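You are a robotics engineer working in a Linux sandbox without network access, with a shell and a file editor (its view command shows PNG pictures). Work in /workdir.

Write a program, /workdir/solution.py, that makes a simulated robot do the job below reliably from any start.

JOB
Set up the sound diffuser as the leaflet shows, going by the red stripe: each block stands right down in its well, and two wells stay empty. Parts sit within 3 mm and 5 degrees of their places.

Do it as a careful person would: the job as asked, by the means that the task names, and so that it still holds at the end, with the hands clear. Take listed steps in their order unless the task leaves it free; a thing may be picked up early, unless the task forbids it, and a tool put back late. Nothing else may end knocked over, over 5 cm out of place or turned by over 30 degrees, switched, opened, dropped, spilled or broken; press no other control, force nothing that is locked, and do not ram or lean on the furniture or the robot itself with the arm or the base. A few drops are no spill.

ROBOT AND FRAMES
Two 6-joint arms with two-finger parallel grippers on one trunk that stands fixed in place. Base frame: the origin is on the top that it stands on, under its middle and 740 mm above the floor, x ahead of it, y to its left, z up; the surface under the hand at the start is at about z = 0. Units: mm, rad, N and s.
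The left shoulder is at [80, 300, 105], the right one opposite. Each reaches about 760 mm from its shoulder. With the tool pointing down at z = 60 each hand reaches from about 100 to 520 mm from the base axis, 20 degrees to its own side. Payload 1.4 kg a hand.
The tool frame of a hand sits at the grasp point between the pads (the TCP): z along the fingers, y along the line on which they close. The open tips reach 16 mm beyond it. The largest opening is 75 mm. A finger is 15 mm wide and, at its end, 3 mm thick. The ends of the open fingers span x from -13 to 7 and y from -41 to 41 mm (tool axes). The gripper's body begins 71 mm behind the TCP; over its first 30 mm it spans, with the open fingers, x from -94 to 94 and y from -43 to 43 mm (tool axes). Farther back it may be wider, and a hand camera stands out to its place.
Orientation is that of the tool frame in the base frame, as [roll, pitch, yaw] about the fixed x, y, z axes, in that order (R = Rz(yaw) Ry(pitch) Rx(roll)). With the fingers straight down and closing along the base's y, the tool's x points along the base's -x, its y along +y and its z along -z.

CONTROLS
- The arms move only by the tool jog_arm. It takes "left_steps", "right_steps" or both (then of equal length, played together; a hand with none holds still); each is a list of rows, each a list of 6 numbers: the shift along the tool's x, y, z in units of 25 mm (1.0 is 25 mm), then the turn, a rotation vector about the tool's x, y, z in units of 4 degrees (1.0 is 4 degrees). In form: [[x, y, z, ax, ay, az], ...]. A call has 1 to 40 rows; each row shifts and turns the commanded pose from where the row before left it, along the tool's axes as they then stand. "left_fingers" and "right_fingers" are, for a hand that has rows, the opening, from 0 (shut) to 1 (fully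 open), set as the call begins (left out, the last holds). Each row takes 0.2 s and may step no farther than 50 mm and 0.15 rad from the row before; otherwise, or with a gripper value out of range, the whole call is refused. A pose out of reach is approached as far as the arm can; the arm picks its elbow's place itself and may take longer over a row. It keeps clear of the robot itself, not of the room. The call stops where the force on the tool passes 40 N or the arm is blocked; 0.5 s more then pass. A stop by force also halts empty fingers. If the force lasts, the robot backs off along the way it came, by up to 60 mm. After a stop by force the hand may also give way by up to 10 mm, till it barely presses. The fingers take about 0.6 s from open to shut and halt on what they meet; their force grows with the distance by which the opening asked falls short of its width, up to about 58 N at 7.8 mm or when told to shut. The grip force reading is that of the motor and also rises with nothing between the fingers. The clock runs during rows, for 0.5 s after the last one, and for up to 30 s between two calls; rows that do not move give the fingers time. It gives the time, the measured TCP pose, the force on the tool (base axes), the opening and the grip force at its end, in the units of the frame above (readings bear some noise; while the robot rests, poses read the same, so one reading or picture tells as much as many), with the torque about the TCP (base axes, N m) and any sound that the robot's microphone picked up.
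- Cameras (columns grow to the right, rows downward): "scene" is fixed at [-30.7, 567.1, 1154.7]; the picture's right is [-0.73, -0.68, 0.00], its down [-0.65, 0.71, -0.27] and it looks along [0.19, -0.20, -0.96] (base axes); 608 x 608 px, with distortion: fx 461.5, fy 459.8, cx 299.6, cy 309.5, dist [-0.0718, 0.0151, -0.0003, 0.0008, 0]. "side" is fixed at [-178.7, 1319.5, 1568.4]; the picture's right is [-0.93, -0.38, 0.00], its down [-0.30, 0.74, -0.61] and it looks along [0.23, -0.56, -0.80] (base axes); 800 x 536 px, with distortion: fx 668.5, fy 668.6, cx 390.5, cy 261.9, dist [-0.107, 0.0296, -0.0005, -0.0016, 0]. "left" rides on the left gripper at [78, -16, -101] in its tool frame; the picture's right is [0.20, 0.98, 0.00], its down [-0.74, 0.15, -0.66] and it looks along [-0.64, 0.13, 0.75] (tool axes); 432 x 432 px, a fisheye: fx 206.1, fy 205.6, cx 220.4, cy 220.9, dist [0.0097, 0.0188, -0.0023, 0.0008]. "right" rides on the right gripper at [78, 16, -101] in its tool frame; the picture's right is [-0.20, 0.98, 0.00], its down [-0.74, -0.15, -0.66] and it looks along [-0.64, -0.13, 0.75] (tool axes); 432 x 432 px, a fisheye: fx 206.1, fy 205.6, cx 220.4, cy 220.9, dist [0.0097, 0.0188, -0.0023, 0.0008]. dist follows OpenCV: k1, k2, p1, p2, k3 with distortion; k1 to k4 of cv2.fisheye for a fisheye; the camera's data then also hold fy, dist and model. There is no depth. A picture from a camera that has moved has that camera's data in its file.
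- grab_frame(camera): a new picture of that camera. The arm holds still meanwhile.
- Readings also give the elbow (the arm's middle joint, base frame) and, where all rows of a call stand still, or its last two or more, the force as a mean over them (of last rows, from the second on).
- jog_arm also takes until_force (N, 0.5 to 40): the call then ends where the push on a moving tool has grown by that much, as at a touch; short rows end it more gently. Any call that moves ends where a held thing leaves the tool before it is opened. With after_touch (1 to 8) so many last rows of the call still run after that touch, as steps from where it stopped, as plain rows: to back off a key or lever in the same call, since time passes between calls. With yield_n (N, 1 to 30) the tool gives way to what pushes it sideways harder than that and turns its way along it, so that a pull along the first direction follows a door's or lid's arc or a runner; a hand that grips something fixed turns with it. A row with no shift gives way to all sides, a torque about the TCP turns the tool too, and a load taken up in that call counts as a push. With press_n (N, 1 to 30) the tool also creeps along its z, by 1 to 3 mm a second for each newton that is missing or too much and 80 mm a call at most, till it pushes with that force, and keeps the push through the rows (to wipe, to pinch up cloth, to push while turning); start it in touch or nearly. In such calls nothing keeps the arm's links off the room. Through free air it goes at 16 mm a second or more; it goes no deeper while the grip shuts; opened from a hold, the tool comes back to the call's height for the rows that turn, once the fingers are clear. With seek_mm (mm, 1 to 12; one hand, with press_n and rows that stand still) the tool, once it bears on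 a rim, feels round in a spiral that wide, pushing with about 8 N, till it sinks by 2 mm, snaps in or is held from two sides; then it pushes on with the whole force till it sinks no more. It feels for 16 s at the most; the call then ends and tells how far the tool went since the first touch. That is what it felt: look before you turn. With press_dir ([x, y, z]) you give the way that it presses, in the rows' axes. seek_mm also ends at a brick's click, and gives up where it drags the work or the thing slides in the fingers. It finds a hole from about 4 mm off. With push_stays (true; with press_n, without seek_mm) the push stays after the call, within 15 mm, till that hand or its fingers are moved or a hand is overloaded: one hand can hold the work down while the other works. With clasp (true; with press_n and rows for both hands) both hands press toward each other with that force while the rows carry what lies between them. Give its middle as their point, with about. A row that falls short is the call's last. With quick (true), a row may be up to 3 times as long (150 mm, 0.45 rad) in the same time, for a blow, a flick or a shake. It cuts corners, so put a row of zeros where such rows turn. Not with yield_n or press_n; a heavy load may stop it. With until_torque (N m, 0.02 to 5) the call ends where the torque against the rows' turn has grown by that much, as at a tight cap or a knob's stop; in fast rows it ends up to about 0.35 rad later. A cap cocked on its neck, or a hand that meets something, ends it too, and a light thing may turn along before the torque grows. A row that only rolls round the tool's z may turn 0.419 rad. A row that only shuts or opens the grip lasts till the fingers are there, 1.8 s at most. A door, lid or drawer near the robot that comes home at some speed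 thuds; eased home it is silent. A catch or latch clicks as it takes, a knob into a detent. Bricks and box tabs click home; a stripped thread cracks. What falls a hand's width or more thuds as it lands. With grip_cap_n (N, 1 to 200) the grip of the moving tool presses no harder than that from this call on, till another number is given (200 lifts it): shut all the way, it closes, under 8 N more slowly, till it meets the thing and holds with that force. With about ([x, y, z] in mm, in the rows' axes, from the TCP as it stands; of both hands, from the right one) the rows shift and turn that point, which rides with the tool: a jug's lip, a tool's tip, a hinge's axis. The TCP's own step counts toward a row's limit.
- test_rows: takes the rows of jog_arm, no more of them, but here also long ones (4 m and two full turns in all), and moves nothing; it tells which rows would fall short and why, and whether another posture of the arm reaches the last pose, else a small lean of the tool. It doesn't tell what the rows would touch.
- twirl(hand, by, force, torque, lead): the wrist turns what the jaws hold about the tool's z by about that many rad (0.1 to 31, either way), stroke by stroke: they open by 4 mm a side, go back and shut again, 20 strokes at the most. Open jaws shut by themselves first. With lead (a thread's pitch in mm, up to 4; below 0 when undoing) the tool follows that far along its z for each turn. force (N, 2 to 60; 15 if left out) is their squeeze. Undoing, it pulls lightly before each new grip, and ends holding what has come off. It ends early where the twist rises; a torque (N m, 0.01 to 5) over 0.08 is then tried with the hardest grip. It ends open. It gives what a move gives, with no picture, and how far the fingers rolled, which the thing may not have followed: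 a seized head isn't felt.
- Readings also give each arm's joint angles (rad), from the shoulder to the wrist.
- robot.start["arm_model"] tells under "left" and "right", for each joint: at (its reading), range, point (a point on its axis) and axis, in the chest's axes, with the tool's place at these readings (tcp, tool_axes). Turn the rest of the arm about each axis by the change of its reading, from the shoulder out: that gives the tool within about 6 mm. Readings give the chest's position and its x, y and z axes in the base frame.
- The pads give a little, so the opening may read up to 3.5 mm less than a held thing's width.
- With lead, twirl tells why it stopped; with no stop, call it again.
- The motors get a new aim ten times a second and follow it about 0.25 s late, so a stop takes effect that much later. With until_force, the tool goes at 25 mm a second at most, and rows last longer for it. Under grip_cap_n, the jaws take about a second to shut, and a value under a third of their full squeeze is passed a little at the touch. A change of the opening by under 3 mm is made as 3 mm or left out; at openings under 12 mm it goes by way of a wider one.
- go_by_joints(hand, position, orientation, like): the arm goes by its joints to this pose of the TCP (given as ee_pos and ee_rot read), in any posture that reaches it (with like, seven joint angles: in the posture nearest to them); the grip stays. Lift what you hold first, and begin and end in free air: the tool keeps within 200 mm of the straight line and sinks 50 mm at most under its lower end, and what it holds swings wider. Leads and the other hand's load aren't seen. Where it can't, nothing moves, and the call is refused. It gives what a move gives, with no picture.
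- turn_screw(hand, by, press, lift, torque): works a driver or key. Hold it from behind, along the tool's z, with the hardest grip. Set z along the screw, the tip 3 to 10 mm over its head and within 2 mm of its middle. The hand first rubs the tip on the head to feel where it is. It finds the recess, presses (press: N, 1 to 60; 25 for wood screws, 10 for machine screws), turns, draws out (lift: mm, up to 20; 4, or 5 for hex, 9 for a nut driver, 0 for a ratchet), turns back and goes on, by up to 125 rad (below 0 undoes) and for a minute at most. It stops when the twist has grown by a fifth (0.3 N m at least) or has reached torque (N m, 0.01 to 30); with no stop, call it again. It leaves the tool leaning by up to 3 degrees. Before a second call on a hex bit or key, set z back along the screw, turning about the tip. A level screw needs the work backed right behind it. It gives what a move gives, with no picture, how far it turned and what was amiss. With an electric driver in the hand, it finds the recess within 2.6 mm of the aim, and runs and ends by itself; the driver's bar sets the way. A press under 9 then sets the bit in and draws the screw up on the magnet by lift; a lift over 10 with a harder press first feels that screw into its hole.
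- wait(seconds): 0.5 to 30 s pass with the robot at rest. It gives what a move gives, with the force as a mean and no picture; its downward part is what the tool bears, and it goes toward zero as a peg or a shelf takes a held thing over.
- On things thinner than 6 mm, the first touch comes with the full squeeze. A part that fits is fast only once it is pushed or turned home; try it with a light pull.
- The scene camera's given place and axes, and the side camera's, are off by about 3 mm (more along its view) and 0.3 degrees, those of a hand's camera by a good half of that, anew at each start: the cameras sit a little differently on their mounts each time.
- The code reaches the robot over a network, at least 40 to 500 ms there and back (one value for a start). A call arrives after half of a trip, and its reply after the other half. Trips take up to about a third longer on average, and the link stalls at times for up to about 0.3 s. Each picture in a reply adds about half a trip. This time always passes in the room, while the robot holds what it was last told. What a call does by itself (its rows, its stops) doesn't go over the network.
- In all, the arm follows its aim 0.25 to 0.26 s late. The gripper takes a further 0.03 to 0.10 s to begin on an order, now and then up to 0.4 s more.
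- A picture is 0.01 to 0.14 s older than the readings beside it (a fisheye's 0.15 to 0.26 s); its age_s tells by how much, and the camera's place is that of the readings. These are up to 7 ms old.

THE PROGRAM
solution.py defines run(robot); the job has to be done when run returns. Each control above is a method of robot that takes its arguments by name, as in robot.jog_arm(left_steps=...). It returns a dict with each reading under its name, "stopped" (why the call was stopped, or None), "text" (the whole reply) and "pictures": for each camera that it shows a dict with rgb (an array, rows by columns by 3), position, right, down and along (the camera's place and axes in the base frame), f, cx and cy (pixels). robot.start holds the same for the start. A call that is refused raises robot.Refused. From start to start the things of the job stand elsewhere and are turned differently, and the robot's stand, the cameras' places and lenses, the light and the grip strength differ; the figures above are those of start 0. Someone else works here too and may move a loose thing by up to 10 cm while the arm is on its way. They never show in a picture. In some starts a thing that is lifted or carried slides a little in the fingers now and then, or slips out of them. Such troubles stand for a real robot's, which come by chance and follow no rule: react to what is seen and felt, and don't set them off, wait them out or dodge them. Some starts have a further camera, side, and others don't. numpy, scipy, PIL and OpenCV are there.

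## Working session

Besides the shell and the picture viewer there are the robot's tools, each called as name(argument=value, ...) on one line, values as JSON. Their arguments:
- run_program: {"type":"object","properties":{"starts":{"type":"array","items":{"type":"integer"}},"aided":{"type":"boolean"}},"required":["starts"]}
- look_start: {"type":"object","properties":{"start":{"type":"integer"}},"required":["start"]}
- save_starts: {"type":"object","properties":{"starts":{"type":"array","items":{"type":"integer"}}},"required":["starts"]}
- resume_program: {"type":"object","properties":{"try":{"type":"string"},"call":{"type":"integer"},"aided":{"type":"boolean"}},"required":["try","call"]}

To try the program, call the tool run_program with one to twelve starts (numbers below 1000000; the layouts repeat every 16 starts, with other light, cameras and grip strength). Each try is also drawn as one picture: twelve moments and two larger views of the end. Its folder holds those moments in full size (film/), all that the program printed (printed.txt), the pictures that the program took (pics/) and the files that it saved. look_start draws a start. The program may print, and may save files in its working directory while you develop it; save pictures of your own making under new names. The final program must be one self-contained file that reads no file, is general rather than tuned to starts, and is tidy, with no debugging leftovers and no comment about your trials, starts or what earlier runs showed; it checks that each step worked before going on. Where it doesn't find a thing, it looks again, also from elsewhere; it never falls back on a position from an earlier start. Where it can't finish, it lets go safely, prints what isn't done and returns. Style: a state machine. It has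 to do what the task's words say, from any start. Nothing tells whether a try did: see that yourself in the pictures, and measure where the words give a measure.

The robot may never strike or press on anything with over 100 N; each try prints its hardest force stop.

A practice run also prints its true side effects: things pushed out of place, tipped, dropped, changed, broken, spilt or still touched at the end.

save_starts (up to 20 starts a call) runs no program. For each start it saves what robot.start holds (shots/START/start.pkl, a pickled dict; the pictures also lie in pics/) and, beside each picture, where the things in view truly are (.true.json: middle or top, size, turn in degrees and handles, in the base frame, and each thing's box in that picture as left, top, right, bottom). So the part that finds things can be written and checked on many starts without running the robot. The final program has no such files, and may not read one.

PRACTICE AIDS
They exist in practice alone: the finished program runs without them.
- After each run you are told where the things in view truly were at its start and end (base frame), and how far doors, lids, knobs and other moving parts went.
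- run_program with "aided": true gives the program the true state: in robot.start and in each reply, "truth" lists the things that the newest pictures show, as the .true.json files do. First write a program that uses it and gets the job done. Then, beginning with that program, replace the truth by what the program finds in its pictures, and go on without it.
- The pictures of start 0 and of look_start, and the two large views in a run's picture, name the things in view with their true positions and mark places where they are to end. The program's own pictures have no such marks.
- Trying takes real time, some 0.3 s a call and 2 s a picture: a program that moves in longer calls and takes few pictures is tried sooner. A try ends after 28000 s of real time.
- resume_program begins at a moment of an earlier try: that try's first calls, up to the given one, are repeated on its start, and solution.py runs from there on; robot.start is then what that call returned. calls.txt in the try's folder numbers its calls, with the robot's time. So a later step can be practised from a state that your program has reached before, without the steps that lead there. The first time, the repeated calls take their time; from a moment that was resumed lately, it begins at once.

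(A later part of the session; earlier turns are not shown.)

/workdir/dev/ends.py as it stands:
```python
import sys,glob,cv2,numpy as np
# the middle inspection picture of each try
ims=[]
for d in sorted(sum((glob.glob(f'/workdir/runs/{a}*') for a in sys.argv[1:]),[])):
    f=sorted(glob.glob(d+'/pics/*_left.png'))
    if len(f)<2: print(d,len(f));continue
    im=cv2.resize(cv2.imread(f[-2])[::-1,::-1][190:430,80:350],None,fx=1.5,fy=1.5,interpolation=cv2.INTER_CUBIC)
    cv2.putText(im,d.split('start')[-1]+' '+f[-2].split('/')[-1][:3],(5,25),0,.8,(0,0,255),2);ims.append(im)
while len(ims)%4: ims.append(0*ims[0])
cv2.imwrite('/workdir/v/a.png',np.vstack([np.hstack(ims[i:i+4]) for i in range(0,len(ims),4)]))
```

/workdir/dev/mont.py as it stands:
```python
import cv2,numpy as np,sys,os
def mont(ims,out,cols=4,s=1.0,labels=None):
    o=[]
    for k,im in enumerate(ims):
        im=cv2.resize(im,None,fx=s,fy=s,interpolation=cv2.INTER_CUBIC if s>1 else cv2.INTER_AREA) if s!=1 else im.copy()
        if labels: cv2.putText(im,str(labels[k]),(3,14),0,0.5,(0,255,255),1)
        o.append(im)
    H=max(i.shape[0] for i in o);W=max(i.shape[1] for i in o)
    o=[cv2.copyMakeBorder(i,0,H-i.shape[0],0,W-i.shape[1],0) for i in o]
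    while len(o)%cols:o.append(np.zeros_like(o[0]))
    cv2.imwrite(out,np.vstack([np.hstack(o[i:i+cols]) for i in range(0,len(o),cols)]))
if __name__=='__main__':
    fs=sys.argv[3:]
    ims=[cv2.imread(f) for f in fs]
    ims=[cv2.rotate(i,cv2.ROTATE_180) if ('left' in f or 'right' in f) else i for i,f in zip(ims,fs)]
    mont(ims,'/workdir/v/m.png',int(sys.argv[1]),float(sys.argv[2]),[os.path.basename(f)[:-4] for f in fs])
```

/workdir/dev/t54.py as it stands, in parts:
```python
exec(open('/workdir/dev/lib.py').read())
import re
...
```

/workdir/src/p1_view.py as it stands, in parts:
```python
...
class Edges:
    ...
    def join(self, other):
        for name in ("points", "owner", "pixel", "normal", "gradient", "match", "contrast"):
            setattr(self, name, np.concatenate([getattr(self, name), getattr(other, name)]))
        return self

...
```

run_program(starts=[124,125,126,127,128,129,130,131,132,133,134,135])

```text
start 124: the program ran to its end; ended at 1180 s after 377 calls; force stops 0; side effects: none; picture: runs/025_start124/film.png
truly, at the start (base frame, mm): diffuser frame middle [260.0, 260.0, 20.0], turned -90.0 degrees; short block middle [173.0, 499.0, 28.0], turned -93.0 degrees; short block middle [181.0, 88.0, 28.0], turned -88.0 degrees; short block middle [171.0, 566.0, 28.0], turned -90.0 degrees; short block middle [181.0, -180.0, 28.0], turned -85.0 degrees; short block middle [181.0, -113.0, 28.0], turned -89.0 degrees; medium block middle [175.0, 432.0, 40.0], turned -91.0 degrees; medium block middle [168.0, 633.0, 40.0], turned -84.0 degrees; medium block middle [166.0, 700.0, 40.0], turned -88.0 degrees; medium block middle [181.0, 21.0, 40.0], turned -94.0 degrees; long block middle [181.0, -46.0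, 53.0], turned -87.0 degrees; long block middle [244.0, 468.0, 53.0], turned -89.0 degrees; long block middle [251.0, -146.0, 53.0], turned -95.0 degrees; long block middle [251.0, -79.0, 53.0], turned -88.0 degrees; extra long block middle [239.0, 602.0, 65.0], turned -90.0 degrees; extra long block middle [237.0, 668.0, 65.0], turned -83.0 degrees
truly, at the end (base frame, mm): diffuser frame middle [260.0, 260.0, 20.0], turned -90.0 degrees; short block middle [199.0, 301.0, 48.0], turned 90.0 degrees; short block middle [239.0, 219.0, 48.0], turned 90.0 degrees; short block middle [281.0, 178.0, 48.0], turned 90.0 degrees; short block middle [322.0, 301.0, 48.0], turned 0.0 degrees; short block middle [281.0, 342.0, 48.0], turned 0.0 degrees; medium block middle [240.0, 260.0, 60.0], turned 91.0 degrees; medium block middle [322.0, 219.0, 60.0], turned 90.0 degrees; medium block middle [239.0, 342.0, 60.0], turned 90.0 degrees; medium block middle [198.0, 178.0, 60.0], turned -91.0 degrees; long block middle [239.0, 301.0, 73.0], turned 90.0 degrees; long block middle [281.0, 219.0, 73.0], turned -179.0 degrees; long block middle [322.0, 342.0, 73.0], turned 0.0 degrees; long block middle [322.0, 178.0, 73.0], turned -90.0 degrees; extra long block middle [240.0, 178.0, 85.0], turned -180.0 degrees; extra long block middle [281.0, 301.0, 85.0], turned -179.0 degrees
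Done: all 18 blocks stand in their wells.

start 125: the program ran to its end; ended at 1118 s after 379 calls; force stops 0; side effects: none; picture: runs/025_start125/film.png
truly, at the start (base frame, mm): diffuser frame middle [260.0, 260.0, 20.0], turned -90.0 degrees; short block middle [181.0, 499.0, 28.0], turned -95.0 degrees; short block middle [181.0, 88.0, 28.0], turned -88.0 degrees; short block middle [181.0, 566.0, 28.0], turned -92.0 degrees; short block middle [181.0, -180.0, 28.0], turned -85.0 degrees; short block middle [181.0, -113.0, 28.0], turned -89.0 degrees; medium block middle [181.0, 432.0, 40.0], turned -93.0 degrees; medium block middle [181.0, 633.0, 40.0], turned -86.0 degrees; medium block middle [181.0, 700.0, 40.0], turned -90.0 degrees; medium block middle [181.0, 21.0, 40.0], turned -94.0 degrees; long block middle [181.0, -46.0, 53.0], turned -87.0 degrees; long block middle [251.0, 466.0, 53.0], turned -91.0 degrees; long block middle [251.0, -146.0, 53.0], turned -95.0 degrees; long block middle [251.0, -79.0, 53.0], turned -88.0 degrees; extra long block middle [251.0, 600.0, 65.0], turned -92.0 degrees; extra long block middle [251.0, 667.0, 65.0], turned -85.0 degrees
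truly, at the end (base frame, mm): diffuser frame middle [260.0, 260.0, 20.0], turned -90.0 degrees; short block middle [198.0, 301.0, 48.0], turned 90.0 degrees; short block middle [281.0, 178.0, 48.0], turned 90.0 degrees; short block middle [239.0, 219.0, 48.0], turned 90.0 degrees; short block middle [321.0, 301.0, 48.0], turned 0.0 degrees; short block middle [281.0, 342.0, 48.0], turned 90.0 degrees; medium block middle [239.0, 342.0, 60.0], turned -90.0 degrees; medium block middle [199.0, 178.0, 60.0], turned 0.0 degrees; medium block middle [321.0, 219.0, 60.0], turned 90.0 degrees; medium block middle [240.0, 260.0, 60.0], turned 179.0 degrees; long block middle [240.0, 301.0, 73.0], turned 91.0 degrees; long block middle [281.0, 219.0, 73.0], turned -179.0 degrees; long block middle [322.0, 342.0, 73.0], turned 0.0 degrees; long block middle [322.0, 178.0, 73.0], turned -90.0 degrees; extra long block middle [239.0, 178.0, 85.0], turned -180.0 degrees; extra long block middle [281.0, 301.0, 85.0], turned -179.0 degrees
Done: all 18 blocks stand in their wells.

start 126: the program ran to its end; ended at 1121 s after 388 calls; force stops 0; side effects: none; picture: runs/025_start126/film.png
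truly, at the start (base frame, mm): diffuser frame middle [260.0, 260.0, 20.0], turned -90.0 degrees; short block middle [151.0, 504.0, 28.0], turned -97.0 degrees; short block middle [181.0, 88.0, 28.0], turned -88.0 degrees; short block middle [153.0, 571.0, 28.0], turned -94.0 degrees; short block middle [181.0, -180.0, 28.0], turned -85.0 degrees; short block middle [181.0, -113.0, 28.0], turned -89.0 degrees; medium block middle [149.0, 437.0, 40.0], turned -95.0 degrees; medium block middle [155.0, 638.0, 40.0], turned -88.0 degrees; medium block middle [157.0, 705.0, 40.0], turned -92.0 degrees; medium block middle [181.0, 21.0, 40.0], turned -94.0 degrees; long block middle [181.0, -46.0, 53.0], turned -87.0 degrees; long block middle [220.0, 469.0, 53.0], turned -93.0 degrees; long block middle [251.0, -146.0, 53.0], turned -95.0 degrees; long block middle [251.0, -79.0, 53.0], turned -88.0 degrees; extra long block middle [224.0, 603.0, 65.0], turned -94.0 degrees; extra long block middle [226.0, 670.0, 65.0], turned -87.0 degrees
truly, at the end (base frame, mm): diffuser frame middle [260.0, 260.0, 20.0], turned -90.0 degrees; short block middle [240.0, 219.0, 48.0], turned 90.0 degrees; short block middle [198.0, 301.0, 48.0], turned 90.0 degrees; short block middle [281.0, 342.0, 48.0], turned -90.0 degrees; short block middle [321.0, 301.0, 48.0], turned 0.0 degrees; short block middle [280.0, 178.0, 48.0], turned -1.0 degrees; medium block middle [322.0, 219.0, 60.0], turned -90.0 degrees; medium block middle [239.0, 342.0, 60.0], turned 90.0 degrees; medium block middle [240.0, 260.0, 60.0], turned 0.0 degrees; medium block middle [199.0, 178.0, 60.0], turned -90.0 degrees; long block middle [322.0, 178.0, 73.0], turned 180.0 degrees; long block middle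 [240.0, 301.0, 73.0], turned -179.0 degrees; long block middle [280.0, 219.0, 73.0], turned -1.0 degrees; long block middle [321.0, 342.0, 73.0], turned 0.0 degrees; extra long block middle [199.0, 219.0, 85.0], turned 180.0 degrees; extra long block middle [281.0, 301.0, 85.0], turned -179.0 degrees
Done: all 18 blocks stand in their wells.

start 127: the program ran to its end; ended at 1171 s after 373 calls; force stops 0; side effects: none; picture: runs/025_start127/film.png
truly, at the start (base frame, mm): diffuser frame middle [260.0, 260.0, 20.0], turned -90.0 degrees; short block middle [170.0, 500.0, 28.0], turned -95.0 degrees; short block middle [181.0, 88.0, 28.0], turned -88.0 degrees; short block middle [170.0, 567.0, 28.0], turned -92.0 degrees; short block middle [181.0, -180.0, 28.0], turned -85.0 degrees; short block middle [181.0, -113.0, 28.0], turned -89.0 degrees; medium block middle [171.0, 433.0, 40.0], turned -93.0 degrees; medium block middle [170.0, 634.0, 40.0], turned -86.0 degrees; medium block middle [170.0, 701.0, 40.0], turned -90.0 degrees; medium block middle [181.0, 21.0, 40.0], turned -94.0 degrees; long block middle [181.0, -46.0, 53.0], turned -87.0 degrees; long block middle [241.0, 466.0, 53.0], turned -91.0 degrees; long block middle [251.0, -146.0, 53.0], turned -95.0 degrees; long block middle [251.0, -79.0, 53.0], turned -88.0 degrees; extra long block middle [240.0, 600.0, 65.0], turned -92.0 degrees; extra long block middle [240.0, 667.0, 65.0], turned -85.0 degrees
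truly, at the end (base frame, mm): diffuser frame middle [260.0, 260.0, 20.0], turned -90.0 degrees; short block middle [198.0, 301.0, 48.0], turned 90.0 degrees; short block middle [280.0, 178.0, 48.0], turned 90.0 degrees; short block middle [281.0, 342.0, 48.0], turned -179.0 degrees; short block middle [240.0, 219.0, 48.0], turned 0.0 degrees; short block middle [321.0, 301.0, 48.0], turned 0.0 degrees; medium block middle [321.0, 219.0, 60.0], turned 180.0 degrees; medium block middle [198.0, 178.0, 60.0], turned 0.0 degrees; medium block middle [239.0, 342.0, 60.0], turned 90.0 degrees; medium block middle [239.0, 260.0, 60.0], turned 0.0 degrees; long block middle [240.0, 301.0, 73.0], turned 0.0 degrees; long block middle [281.0, 219.0, 73.0], turned -180.0 degrees; long block middle [322.0, 342.0, 73.0], turned 0.0 degrees; long block middle [322.0, 178.0, 73.0], turned -90.0 degrees; extra long block middle [240.0, 178.0, 85.0], turned 180.0 degrees; extra long block middle [280.0, 301.0, 85.0], turned -179.0 degrees
Done: all 18 blocks stand in their wells.

start 128: the program ran to its end; ended at 1251 s after 432 calls; force stops 0; side effects: none; picture: runs/025_start128/film.png
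truly, at the start (base frame, mm): diffuser frame middle [260.0, 260.0, 20.0], turned -90.0 degrees; short block middle [181.0, 499.0, 28.0], turned -95.0 degrees; short block middle [181.0, 88.0, 28.0], turned -88.0 degrees; short block middle [181.0, 566.0, 28.0], turned -92.0 degrees; short block middle [181.0, -180.0, 28.0], turned -85.0 degrees; short block middle [181.0, -113.0, 28.0], turned -89.0 degrees; medium block middle [181.0, 432.0, 40.0], turned -93.0 degrees; medium block middle [181.0, 633.0, 40.0], turned -86.0 degrees; medium block middle [181.0, 700.0, 40.0], turned -90.0 degrees; medium block middle [181.0, 21.0, 40.0], turned -94.0 degrees; long block middle [181.0, -46.0, 53.0], turned -87.0 degrees; long block middle [251.0, 466.0, 53.0], turned -91.0 degrees; long block middle [251.0, -146.0, 53.0], turned -95.0 degrees; long block middle [251.0, -79.0, 53.0], turned -88.0 degrees; extra long block middle [251.0, 600.0, 65.0], turned -92.0 degrees; extra long block middle [251.0, 667.0, 65.0], turned -85.0 degrees
truly, at the end (base frame, mm): diffuser frame middle [260.0, 260.0, 20.0], turned -90.0 degrees; short block middle [239.0, 219.0, 48.0], turned 90.0 degrees; short block middle [198.0, 301.0, 48.0], turned 179.0 degrees; short block middle [321.0, 301.0, 48.0], turned 90.0 degrees; short block middle [281.0, 342.0, 48.0], turned 0.0 degrees; short block middle [280.0, 178.0, 48.0], turned 0.0 degrees; medium block middle [321.0, 219.0, 60.0], turned -90.0 degrees; medium block middle [240.0, 342.0, 60.0], turned 90.0 degrees; medium block middle [198.0, 178.0, 60.0], turned 0.0 degrees; medium block middle [240.0, 260.0, 60.0], turned -179.0 degrees; long block middle [240.0, 301.0, 73.0], turned 180.0 degrees; long block middle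 [281.0, 219.0, 73.0], turned -179.0 degrees; long block middle [322.0, 342.0, 73.0], turned 0.0 degrees; long block middle [322.0, 178.0, 73.0], turned -90.0 degrees; extra long block middle [239.0, 178.0, 85.0], turned 90.0 degrees; extra long block middle [199.0, 342.0, 85.0], turned -180.0 degrees
Done: all 18 blocks stand in their wells.

start 129: the program ran to its end; ended at 1129 s after 396 calls; force stops 0; side effects: none; picture: runs/025_start129/film.png
truly, at the start (base frame, mm): diffuser frame middle [260.0, 260.0, 20.0], turned -90.0 degrees; short block middle [181.0, 499.0, 28.0], turned -95.0 degrees; short block middle [181.0, 88.0, 28.0], turned -88.0 degrees; short block middle [181.0, 566.0, 28.0], turned -92.0 degrees; short block middle [181.0, -180.0, 28.0], turned -85.0 degrees; short block middle [181.0, -113.0, 28.0], turned -89.0 degrees; medium block middle [181.0, 432.0, 40.0], turned -93.0 degrees; medium block middle [181.0, 633.0, 40.0], turned -86.0 degrees; medium block middle [181.0, 700.0, 40.0], turned -90.0 degrees; medium block middle [181.0, 21.0, 40.0], turned -94.0 degrees; long block middle [181.0, -46.0, 53.0], turned -87.0 degrees; long block middle [251.0, 466.0, 53.0], turned -91.0 degrees; long block middle [251.0, -146.0, 53.0], turned -95.0 degrees; long block middle [251.0, -79.0, 53.0], turned -88.0 degrees; extra long block middle [251.0, 600.0, 65.0], turned -92.0 degrees; extra long block middle [251.0, 667.0, 65.0], turned -85.0 degrees
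truly, at the end (base frame, mm): diffuser frame middle [260.0, 260.0, 20.0], turned -90.0 degrees; short block middle [199.0, 301.0, 48.0], turned 90.0 degrees; short block middle [239.0, 219.0, 48.0], turned 90.0 degrees; short block middle [280.0, 178.0, 48.0], turned 90.0 degrees; short block middle [321.0, 301.0, 48.0], turned 0.0 degrees; short block middle [280.0, 342.0, 48.0], turned 0.0 degrees; medium block middle [239.0, 342.0, 60.0], turned -90.0 degrees; medium block middle [321.0, 219.0, 60.0], turned 89.0 degrees; medium block middle [198.0, 178.0, 60.0], turned 0.0 degrees; medium block middle [239.0, 260.0, 60.0], turned 0.0 degrees; long block middle [240.0, 301.0, 73.0], turned 0.0 degrees; long block middle [280.0, 219.0, 73.0], turned 179.0 degrees; long block middle [321.0, 178.0, 73.0], turned -90.0 degrees; long block middle [322.0, 342.0, 73.0], turned 0.0 degrees; extra long block middle [199.0, 342.0, 85.0], turned 180.0 degrees; extra long block middle [281.0, 301.0, 85.0], turned 180.0 degrees
Done: all 18 blocks stand in their wells.

start 130: the program ran to its end; ended at 1123 s after 381 calls; force stops 0; side effects: none; picture: runs/025_start130/film.png
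truly, at the start (base frame, mm): diffuser frame middle [260.0, 263.0, 20.0], turned -90.0 degrees; short block middle [160.0, 506.0, 28.0], turned -99.0 degrees; short block middle [174.0, 90.0, 28.0], turned -88.0 degrees; short block middle [164.0, 573.0, 28.0], turned -96.0 degrees; short block middle [176.0, -178.0, 28.0], turned -85.0 degrees; short block middle [175.0, -111.0, 28.0], turned -89.0 degrees; medium block middle [156.0, 439.0, 40.0], turned -97.0 degrees; medium block middle [168.0, 640.0, 40.0], turned -90.0 degrees; medium block middle [172.0, 707.0, 40.0], turned -94.0 degrees; medium block middle [175.0, 23.0, 40.0], turned -94.0 degrees; long block middle [175.0, -44.0, 53.0], turned -87.0 degrees; long block middle [228.0, 469.0, 53.0], turned -95.0 degrees; long block middle [246.0, -144.0, 53.0], turned -95.0 degrees; long block middle [245.0, -77.0, 53.0], turned -88.0 degrees; extra long block middle [236.0, 602.0, 65.0], turned -96.0 degrees; extra long block middle [240.0, 669.0, 65.0], turned -89.0 degrees
truly, at the end (base frame, mm): diffuser frame middle [260.0, 263.0, 20.0], turned -90.0 degrees; short block middle [198.0, 304.0, 48.0], turned 90.0 degrees; short block middle [239.0, 221.0, 48.0], turned 90.0 degrees; short block middle [280.0, 181.0, 48.0], turned 90.0 degrees; short block middle [280.0, 345.0, 48.0], turned 0.0 degrees; short block middle [322.0, 304.0, 48.0], turned 0.0 degrees; medium block middle [321.0, 222.0, 60.0], turned -90.0 degrees; medium block middle [239.0, 345.0, 60.0], turned 90.0 degrees; medium block middle [198.0, 181.0, 60.0], turned -1.0 degrees; medium block middle [240.0, 262.0, 60.0], turned 180.0 degrees; long block middle [322.0, 181.0, 73.0], turned 0.0 degrees; long block middle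 [280.0, 221.0, 73.0], turned -180.0 degrees; long block middle [321.0, 345.0, 73.0], turned 0.0 degrees; long block middle [239.0, 304.0, 73.0], turned 91.0 degrees; extra long block middle [239.0, 180.0, 85.0], turned -180.0 degrees; extra long block middle [280.0, 304.0, 85.0], turned -179.0 degrees
Done: all 18 blocks stand in their wells.

start 131: the program ran to its end; ended at 1190 s after 387 calls; force stops 0; side effects: none; picture: runs/025_start131/film.png
truly, at the start (base frame, mm): diffuser frame middle [260.0, 260.0, 20.0], turned -90.0 degrees; short block middle [181.0, 503.0, 28.0], turned -92.0 degrees; short block middle [181.0, 88.0, 28.0], turned -88.0 degrees; short block middle [178.0, 570.0, 28.0], turned -89.0 degrees; short block middle [181.0, -180.0, 28.0], turned -85.0 degrees; short block middle [181.0, -113.0, 28.0], turned -89.0 degrees; medium block middle [184.0, 436.0, 40.0], turned -90.0 degrees; medium block middle [175.0, 637.0, 40.0], turned -83.0 degrees; medium block middle [172.0, 703.0, 40.0], turned -87.0 degrees; medium block middle [181.0, 21.0, 40.0], turned -94.0 degrees; long block middle [181.0, -46.0, 53.0], turned -87.0 degrees; long block middle [253.0, 472.0, 53.0], turned -88.0 degrees; long block middle [251.0, -146.0, 53.0], turned -95.0 degrees; long block middle [251.0, -79.0, 53.0], turned -88.0 degrees; extra long block middle [247.0, 606.0, 65.0], turned -89.0 degrees; extra long block middle [244.0, 673.0, 65.0], turned -82.0 degrees
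truly, at the end (base frame, mm): diffuser frame middle [260.0, 260.0, 20.0], turned -90.0 degrees; short block middle [198.0, 301.0, 48.0], turned 90.0 degrees; short block middle [239.0, 219.0, 48.0], turned 90.0 degrees; short block middle [280.0, 342.0, 48.0], turned -180.0 degrees; short block middle [322.0, 301.0, 48.0], turned 0.0 degrees; short block middle [280.0, 178.0, 48.0], turned 0.0 degrees; medium block middle [321.0, 219.0, 60.0], turned -90.0 degrees; medium block middle [198.0, 178.0, 60.0], turned -1.0 degrees; medium block middle [239.0, 342.0, 60.0], turned 90.0 degrees; medium block middle [240.0, 260.0, 60.0], turned -180.0 degrees; long block middle [239.0, 301.0, 73.0], turned 179.0 degrees; long block middle [281.0, 219.0, 73.0], turned -180.0 degrees; long block middle [322.0, 178.0, 73.0], turned -91.0 degrees; long block middle [322.0, 342.0, 73.0], turned -1.0 degrees; extra long block middle [199.0, 342.0, 85.0], turned -179.0 degrees; extra long block middle [240.0, 178.0, 85.0], turned -179.0 degrees
Done: all 18 blocks stand in their wells.

start 132: the program ran to its end; ended at 1282 s after 408 calls; force stops 0; side effects: none; picture: runs/025_start132/film.png
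truly, at the start (base frame, mm): diffuser frame middle [260.0, 260.0, 20.0], turned -90.0 degrees; short block middle [181.0, 499.0, 28.0], turned -95.0 degrees; short block middle [181.0, 88.0, 28.0], turned -88.0 degrees; short block middle [181.0, 566.0, 28.0], turned -92.0 degrees; short block middle [181.0, -180.0, 28.0], turned -85.0 degrees; short block middle [181.0, -113.0, 28.0], turned -89.0 degrees; medium block middle [181.0, 432.0, 40.0], turned -93.0 degrees; medium block middle [181.0, 633.0, 40.0], turned -86.0 degrees; medium block middle [181.0, 700.0, 40.0], turned -90.0 degrees; medium block middle [181.0, 21.0, 40.0], turned -94.0 degrees; long block middle [181.0, -46.0, 53.0], turned -87.0 degrees; long block middle [251.0, 466.0, 53.0], turned -91.0 degrees; long block middle [251.0, -146.0, 53.0], turned -95.0 degrees; long block middle [251.0, -79.0, 53.0], turned -88.0 degrees; extra long block middle [251.0, 600.0, 65.0], turned -92.0 degrees; extra long block middle [251.0, 667.0, 65.0], turned -85.0 degrees
truly, at the end (base frame, mm): diffuser frame middle [260.0, 260.0, 20.0], turned -90.0 degrees; short block middle [280.0, 178.0, 48.0], turned 90.0 degrees; short block middle [240.0, 219.0, 48.0], turned 0.0 degrees; short block middle [322.0, 301.0, 48.0], turned 90.0 degrees; short block middle [198.0, 301.0, 48.0], turned 89.0 degrees; short block middle [280.0, 342.0, 48.0], turned 0.0 degrees; medium block middle [239.0, 260.0, 60.0], turned 90.0 degrees; medium block middle [199.0, 178.0, 60.0], turned 0.0 degrees; medium block middle [239.0, 342.0, 60.0], turned 90.0 degrees; medium block middle [321.0, 219.0, 60.0], turned -90.0 degrees; long block middle [239.0, 301.0, 73.0], turned -179.0 degrees; long block middle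 [281.0, 219.0, 73.0], turned -180.0 degrees; long block middle [321.0, 342.0, 73.0], turned 0.0 degrees; long block middle [322.0, 178.0, 73.0], turned -90.0 degrees; extra long block middle [199.0, 219.0, 85.0], turned 180.0 degrees; extra long block middle [239.0, 178.0, 85.0], turned -179.0 degrees
Done: all 18 blocks stand in their wells.

start 133: the program ran to its end; ended at 1210 s after 419 calls; force stops 0; side effects: none; picture: runs/025_start133/film.png
truly, at the start (base frame, mm): diffuser frame middle [260.0, 260.0, 20.0], turned -90.0 degrees; short block middle [181.0, 499.0, 28.0], turned -95.0 degrees; short block middle [181.0, 88.0, 28.0], turned -88.0 degrees; short block middle [181.0, 566.0, 28.0], turned -92.0 degrees; short block middle [181.0, -180.0, 28.0], turned -85.0 degrees; short block middle [181.0, -113.0, 28.0], turned -89.0 degrees; medium block middle [181.0, 432.0, 40.0], turned -93.0 degrees; medium block middle [181.0, 633.0, 40.0], turned -86.0 degrees; medium block middle [181.0, 700.0, 40.0], turned -90.0 degrees; medium block middle [181.0, 21.0, 40.0], turned -94.0 degrees; long block middle [181.0, -46.0, 53.0], turned -87.0 degrees; long block middle [251.0, 466.0, 53.0], turned -91.0 degrees; long block middle [251.0, -146.0, 53.0], turned -95.0 degrees; long block middle [251.0, -79.0, 53.0], turned -88.0 degrees; extra long block middle [251.0, 600.0, 65.0], turned -92.0 degrees; extra long block middle [251.0, 667.0, 65.0], turned -85.0 degrees
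truly, at the end (base frame, mm): diffuser frame middle [260.0, 260.0, 20.0], turned -90.0 degrees; short block middle [198.0, 301.0, 48.0], turned 90.0 degrees; short block middle [280.0, 178.0, 48.0], turned 90.0 degrees; short block middle [240.0, 219.0, 48.0], turned -179.0 degrees; short block middle [321.0, 301.0, 48.0], turned 0.0 degrees; short block middle [281.0, 342.0, 48.0], turned 90.0 degrees; medium block middle [321.0, 219.0, 60.0], turned -90.0 degrees; medium block middle [199.0, 178.0, 60.0], turned 0.0 degrees; medium block middle [239.0, 342.0, 60.0], turned 90.0 degrees; medium block middle [239.0, 260.0, 60.0], turned 0.0 degrees; long block middle [321.0, 342.0, 73.0], turned 90.0 degrees; long block middle [280.0, 219.0, 73.0], turned -180.0 degrees; long block middle [322.0, 178.0, 73.0], turned -91.0 degrees; long block middle [239.0, 301.0, 73.0], turned -90.0 degrees; extra long block middle [199.0, 219.0, 85.0], turned -180.0 degrees; extra long block middle [240.0, 178.0, 85.0], turned 180.0 degrees
Done: all 18 blocks stand in their wells.

start 134: the program ran to its end; ended at 1116 s after 381 calls; force stops 0; side effects: none; picture: runs/025_start134/film.png
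truly, at the start (base frame, mm): diffuser frame middle [260.0, 260.0, 20.0], turned -90.0 degrees; short block middle [184.0, 500.0, 28.0], turned -96.0 degrees; short block middle [181.0, 88.0, 28.0], turned -88.0 degrees; short block middle [185.0, 567.0, 28.0], turned -93.0 degrees; short block middle [181.0, -180.0, 28.0], turned -85.0 degrees; short block middle [181.0, -113.0, 28.0], turned -89.0 degrees; medium block middle [183.0, 433.0, 40.0], turned -94.0 degrees; medium block middle [186.0, 634.0, 40.0], turned -87.0 degrees; medium block middle [187.0, 701.0, 40.0], turned -91.0 degrees; medium block middle [181.0, 21.0, 40.0], turned -94.0 degrees; long block middle [181.0, -46.0, 53.0], turned -87.0 degrees; long block middle [253.0, 466.0, 53.0], turned -92.0 degrees; long block middle [251.0, -146.0, 53.0], turned -95.0 degrees; long block middle [251.0, -79.0, 53.0], turned -88.0 degrees; extra long block middle [255.0, 600.0, 65.0], turned -93.0 degrees; extra long block middle [256.0, 667.0, 65.0], turned -86.0 degrees
truly, at the end (base frame, mm): diffuser frame middle [260.0, 260.0, 20.0], turned -90.0 degrees; short block middle [280.0, 178.0, 48.0], turned 90.0 degrees; short block middle [322.0, 301.0, 48.0], turned 90.0 degrees; short block middle [240.0, 219.0, 48.0], turned 90.0 degrees; short block middle [199.0, 301.0, 48.0], turned 89.0 degrees; short block middle [281.0, 342.0, 48.0], turned 0.0 degrees; medium block middle [321.0, 219.0, 60.0], turned 90.0 degrees; medium block middle [198.0, 178.0, 60.0], turned 0.0 degrees; medium block middle [239.0, 342.0, 60.0], turned 90.0 degrees; medium block middle [239.0, 260.0, 60.0], turned 180.0 degrees; long block middle [321.0, 178.0, 73.0], turned 0.0 degrees; long block middle [281.0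, 219.0, 73.0], turned -180.0 degrees; long block middle [322.0, 342.0, 73.0], turned 0.0 degrees; long block middle [239.0, 301.0, 73.0], turned 90.0 degrees; extra long block middle [240.0, 178.0, 85.0], turned -180.0 degrees; extra long block middle [199.0, 342.0, 85.0], turned -179.0 degrees
Done: all 18 blocks stand in their wells.

start 135: the program ran to its end; ended at 1147 s after 384 calls; force stops 0; side effects: none; picture: runs/025_start135/film.png
truly, at the start (base frame, mm): diffuser frame middle [260.0, 260.0, 20.0], turned -90.0 degrees; short block middle [181.0, 499.0, 28.0], turned -95.0 degrees; short block middle [181.0, 88.0, 28.0], turned -88.0 degrees; short block middle [181.0, 566.0, 28.0], turned -92.0 degrees; short block middle [181.0, -180.0, 28.0], turned -85.0 degrees; short block middle [181.0, -113.0, 28.0], turned -89.0 degrees; medium block middle [181.0, 432.0, 40.0], turned -93.0 degrees; medium block middle [181.0, 633.0, 40.0], turned -86.0 degrees; medium block middle [181.0, 700.0, 40.0], turned -90.0 degrees; medium block middle [181.0, 21.0, 40.0], turned -94.0 degrees; long block middle [181.0, -46.0, 53.0], turned -87.0 degrees; long block middle [251.0, 466.0, 53.0], turned -91.0 degrees; long block middle [251.0, -146.0, 53.0], turned -95.0 degrees; long block middle [251.0, -79.0, 53.0], turned -88.0 degrees; extra long block middle [251.0, 600.0, 65.0], turned -92.0 degrees; extra long block middle [251.0, 667.0, 65.0], turned -85.0 degrees
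truly, at the end (base frame, mm): diffuser frame middle [260.0, 260.0, 20.0], turned -90.0 degrees; short block middle [198.0, 301.0, 48.0], turned 90.0 degrees; short block middle [239.0, 219.0, 48.0], turned 90.0 degrees; short block middle [281.0, 342.0, 48.0], turned -180.0 degrees; short block middle [322.0, 301.0, 48.0], turned -1.0 degrees; short block middle [280.0, 178.0, 48.0], turned 1.0 degrees; medium block middle [322.0, 219.0, 60.0], turned -90.0 degrees; medium block middle [199.0, 178.0, 60.0], turned 0.0 degrees; medium block middle [239.0, 342.0, 60.0], turned 90.0 degrees; medium block middle [240.0, 260.0, 60.0], turned 179.0 degrees; long block middle [239.0, 301.0, 73.0], turned -90.0 degrees; long block middle [322.0, 178.0, 73.0], turned 90.0 degrees; long block middle [322.0, 342.0, 73.0], turned 0.0 degrees; long block middle [280.0, 219.0, 73.0], turned 0.0 degrees; extra long block middle [240.0, 178.0, 85.0], turned -180.0 degrees; extra long block middle [281.0, 301.0, 85.0], turned -180.0 degrees
Done: all 18 blocks stand in their wells.
```

```bash
cd /workdir; md5sum solution.py; python3 dev/ends.py 025; ls runs/025_start128 runs/025_start128/film | head -30; ls runs/025_start128/pics | tail -6; sed -n '50,72p' runs/025_start128/calls.txt | cut -c1-260; echo; for d in runs/025_*; do echo "$d: $(grep -ci 'stopped\|thud\|left the tool\|blocked\|refused' $d/calls.txt)"; grep -i 'stopped\|thud\|left the tool\|blocked\|refused' $d/calls.txt | cut -c1-220; done
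```

```text
d1127e9324701581709968ec5f0a8a14  solution.py
runs/025_start128:
calls.txt
film
film.png
pics
printed.txt
solution.py

runs/025_start128/film:
00_0s.png
01_39s.png
02_95s.png
03_153s.png
04_221s.png
05_320s.png
06_506s.png
07_651s.png
08_804s.png
09_949s.png
10_1092s.png
11_1251s.png
478_left.json
478_left.png
480_left.json
480_left.png
482_left.json
482_left.png
50 182.3 s jog_arm
51 186.1 s jog_arm
52 187.9 s jog_arm
53 196.7 s jog_arm
54 200.7 s jog_arm
55 200.7 s grab_frame
56 205.2 s jog_arm
57 205.2 s grab_frame
58 208.4 s jog_arm
59 208.4 s grab_frame
60 212.6 s jog_arm
61 214.0 s jog_arm
62 217.5 s jog_arm
63 217.6 s grab_frame
64 220.9 s jog_arm
65 229.7 s jog_arm
66 233.6 s jog_arm
67 233.7 s grab_frame
68 237.2 s jog_arm
69 241.0 s jog_arm
70 242.4 s jog_arm
71 251.2 s jog_arm
72 256.1 s jog_arm

runs/025_start124: 0
runs/025_start125: 0
runs/025_start126: 0
runs/025_start127: 0
runs/025_start128: 0
runs/025_start129: 0
runs/025_start130: 0
runs/025_start131: 0
runs/025_start132: 0
runs/025_start133: 0
runs/025_start134: 0
runs/025_start135: 0
```

View /workdir/v/a.png

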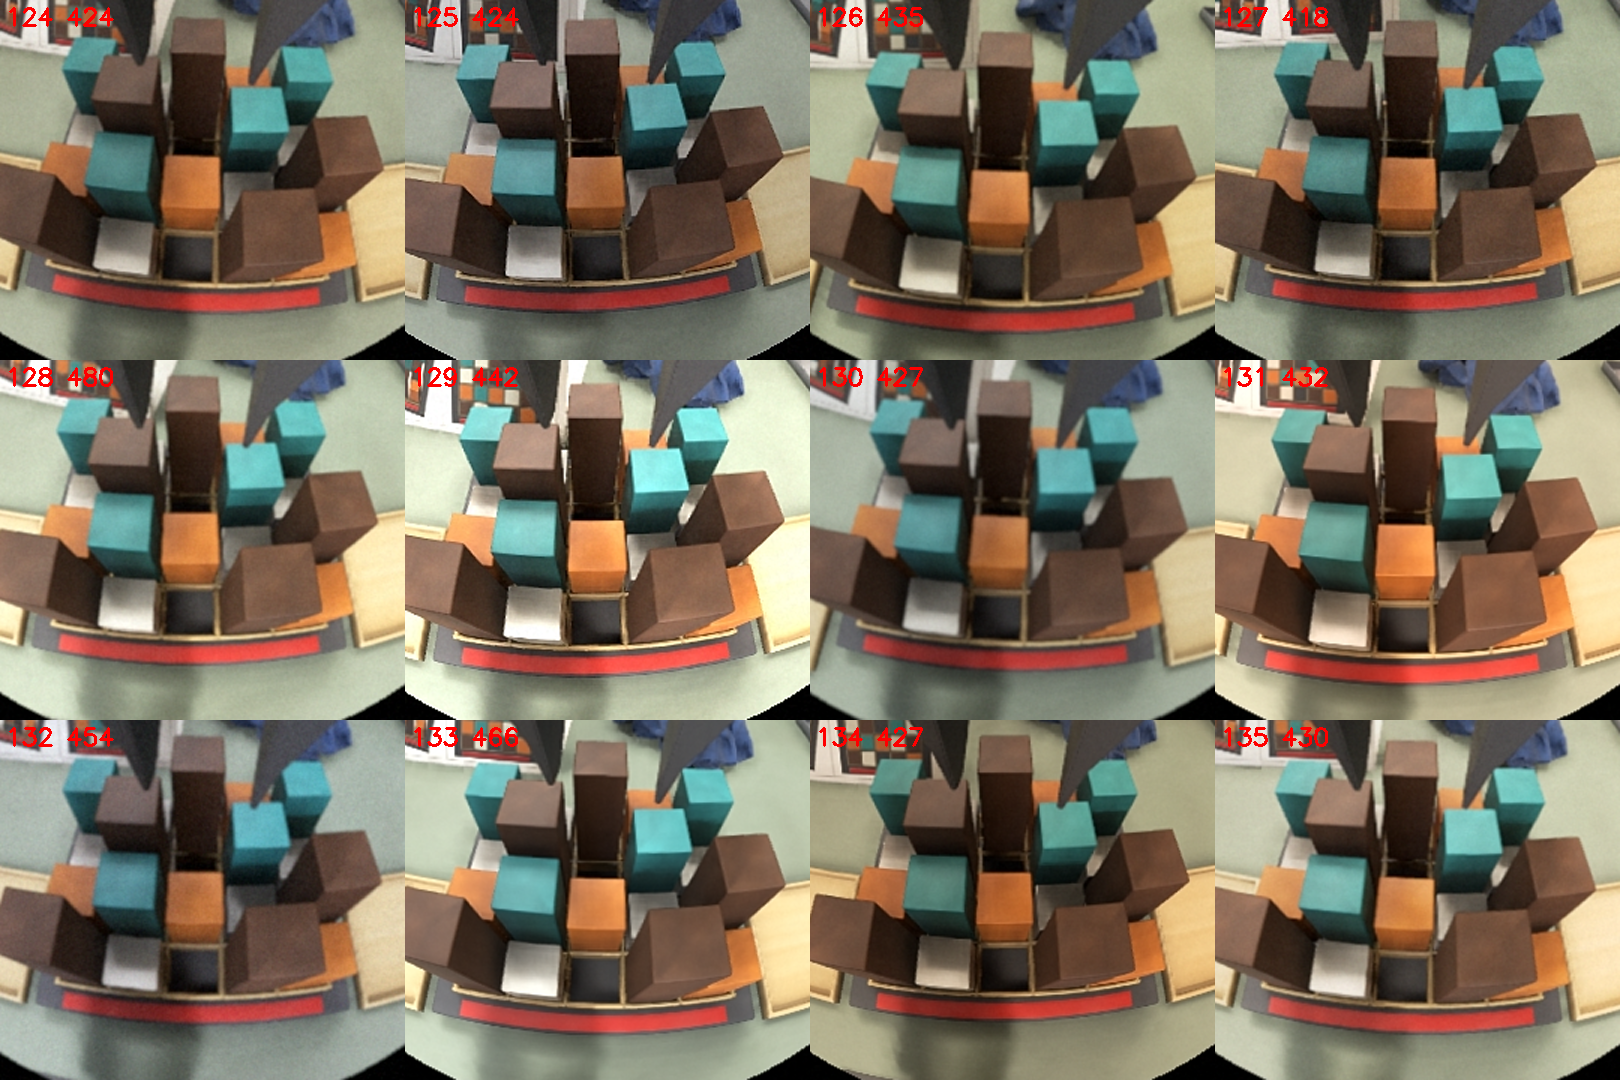

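View /workdir/runs/025_start128/film.png

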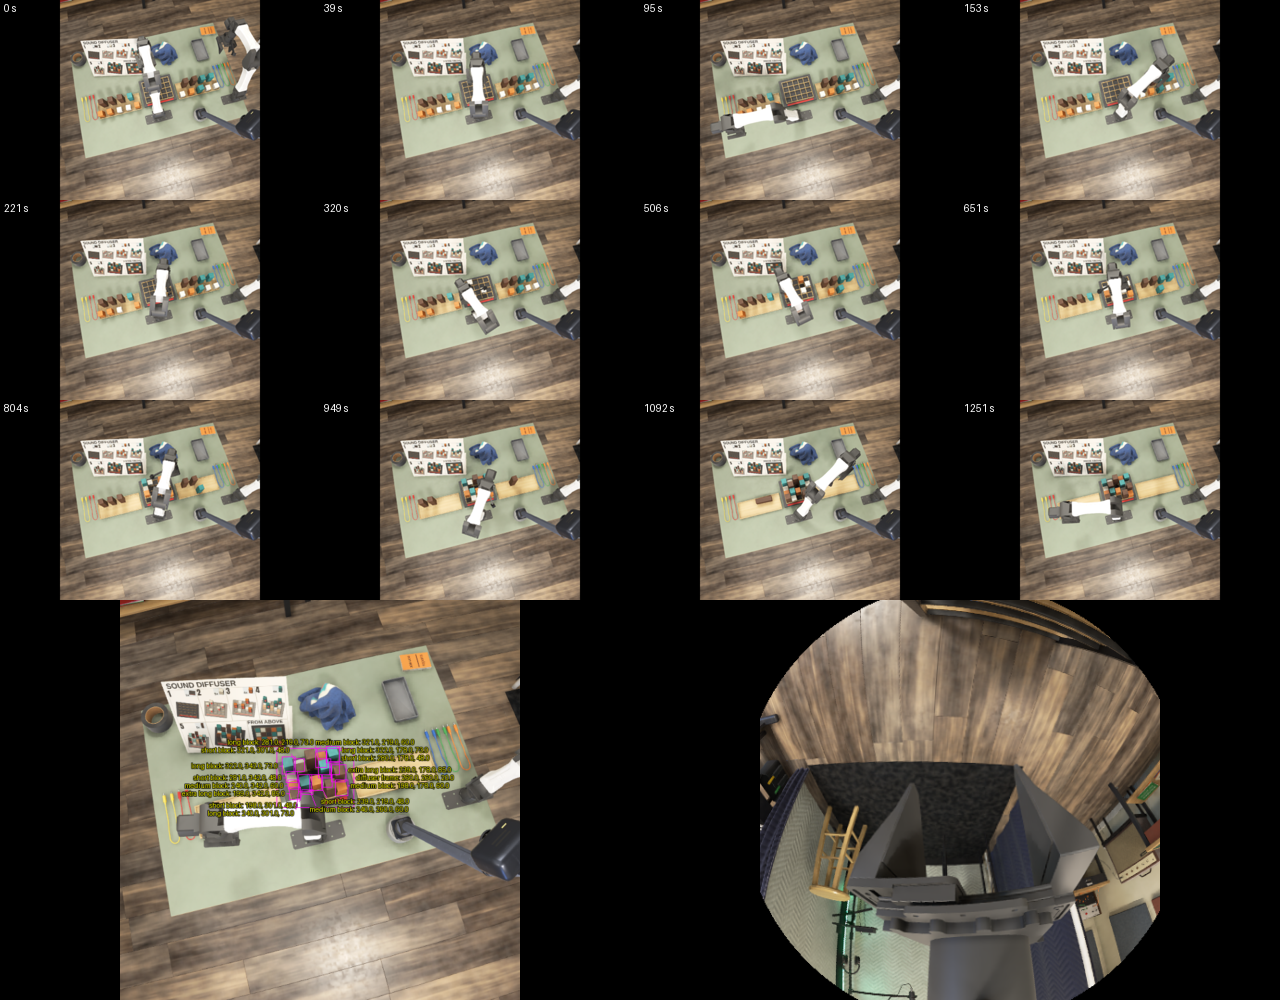

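```bash
cd /workdir && cat runs/025_start128/pics/480_left.json | head -c 700; echo; cat > dev/t57.py <<'EOF'
exec(open('/workdir/dev/lib.py').read())
# incidents of clean runs: the calls before each search, and pictures round it
rows=[]
for d in sorted(glob.glob(f'/workdir/runs/{sys.argv[1]}_*')):
    C=[l.split() for l in open(d+'/calls.txt') if l[0].isdigit()];G=[i for i,c in enumerate(C) if c[3]=='grab_frame']
    P=[p for p in sorted(glob.glob(d+'/pics/*.png')) if not os.path.basename(p).startswith('000')]
    assert len(P)==len(G),(len(P),len(G))
    S=[k for k,p in enumerate(P) if 'scene' in p][4::2]
    print(d[-3:],'searches',len(S))
    for k in S:
        i=G[k];print('    ',' '.join(('G' if C[j][3]=='grab_frame' else f'{float(C[j][1])-float(C[j-1][1]):.1f}') for j in range(i-14,i+1)),'t',C[i][1])
        ims=[cv2.imread(P[j])[::-1,::-1][150:430,70:360].copy() for j in (k-2,k+3,k+4)]
        cv2.putText(ims[0],d[-3:]+' '+C[i][1],(5,25),0,.8,(0,0,255),2);rows.append(np.hstack(ims))
while len(rows)%2: rows.append(0*rows[0])
cv2.imwrite('/workdir/v/a.png',np.vstack([np.hstack(rows[i:i+2]) for i in range(0,len(rows),2)]))
EOF
python3 dev/t57.py 024; echo; python3 dev/t57.py 025
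```

```text
{"position": [170.1, 270.0, 283.9], "right": [0.0752, 0.9951, -0.0645], "down": [0.6569, -0.0008, 0.7541], "along": [0.7502, -0.0991, -0.6537], "f": 206.1, "cx": 220.4, "cy": 220.9, "fy": 205.6, "dist": [0.0097, 0.0188, -0.0023, 0.0008], "model": "fisheye", "age_s": 0.204}
112 searches 1
     4.9 G 3.8 G 4.6 1.6 3.7 G 2.9 8.9 1.3 G 5.9 G G t 354.8
113 searches 0
114 searches 0
115 searches 2
     G 4.4 1.4 3.6 G 2.1 8.0 G 3.8 3.0 3.8 4.2 5.3 G G t 396.0
     4.3 1.4 3.4 G 2.4 6.3 G 3.7 3.9 1.3 2.1 1.6 5.8 G G t 660.9
116 searches 0
117 searches 1
     8.8 0.7 G 1.7 3.4 G 3.2 G 4.5 1.4 3.6 G 7.9 G G t 688.2
118 searches 1
     3.9 G 3.1 9.1 3.6 G 4.0 1.7 3.7 1.7 2.4 1.9 5.8 G G t 852.6
119 searches 2
     8.9 1.6 G 3.7 G 4.7 1.5 3.8 G 2.6 8.7 G 5.9 G G t 408.7
     3.5 G 3.5 G 4.7 1.5 3.6 G 3.3 9.0 4.1 G 8.6 G G t 569.2
120 searches 1
     3.6 G 3.4 8.9 2.9 G 3.6 1.5 3.5 1.4 2.3 1.7 5.0 G G t 903.5
121 searches 1
     4.3 1.3 3.4 G 2.6 7.5 G 3.5 3.8 1.3 2.5 1.6 4.2 G G t 932.1
122 searches 4
     4.3 1.4 3.6 G 2.3 7.4 G 3.6 3.8 1.4 2.1 1.8 5.5 G G t 609.2
     5.0 G 5.1 G 5.1 G 5.1 G 5.1 G 5.0 G 4.6 G G t 751.1
     1.4 11.1 5.4 G 4.3 1.4 3.5 G 4.8 8.8 3.4 G 4.8 G G t 841.6
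     4.4 1.4 3.6 G 3.9 7.3 G 3.7 3.8 1.4 1.6 1.6 4.2 G G t 1055.4
123 searches 0

124 searches 0
125 searches 0
126 searches 1
     4.2 1.4 3.4 G 2.5 7.5 G 3.5 3.8 1.4 1.8 1.6 5.0 G G t 718.4
127 searches 0
128 searches 2
     G 1.7 3.3 G 4.2 1.4 3.5 G 2.6 8.8 3.6 G 7.9 G G t 534.1
     1.9 1.6 1.6 3.5 G 4.2 1.4 3.3 G 2.1 7.3 G 5.2 G G t 1079.6
129 searches 0
130 searches 0
131 searches 1
     8.9 1.5 G 3.7 G 4.6 1.5 3.8 G 2.7 8.7 G 5.7 G G t 338.0
132 searches 1
     G 3.5 G 4.7 1.6 3.8 G 3.6 8.9 3.3 G 9.6 0.9 G G t 259.4
133 searches 2
     8.7 3.7 G 3.5 G 4.4 1.4 3.6 G 2.9 8.3 G 5.7 G G t 284.1
     1.4 3.4 G 3.2 5.9 G 3.4 1.4 3.4 1.3 2.3 1.6 4.2 G G t 868.7
134 searches 0
135 searches 1
     G 1.7 3.4 G 4.4 1.4 3.5 G 2.2 8.8 4.0 G 8.3 G G t 382.6
```

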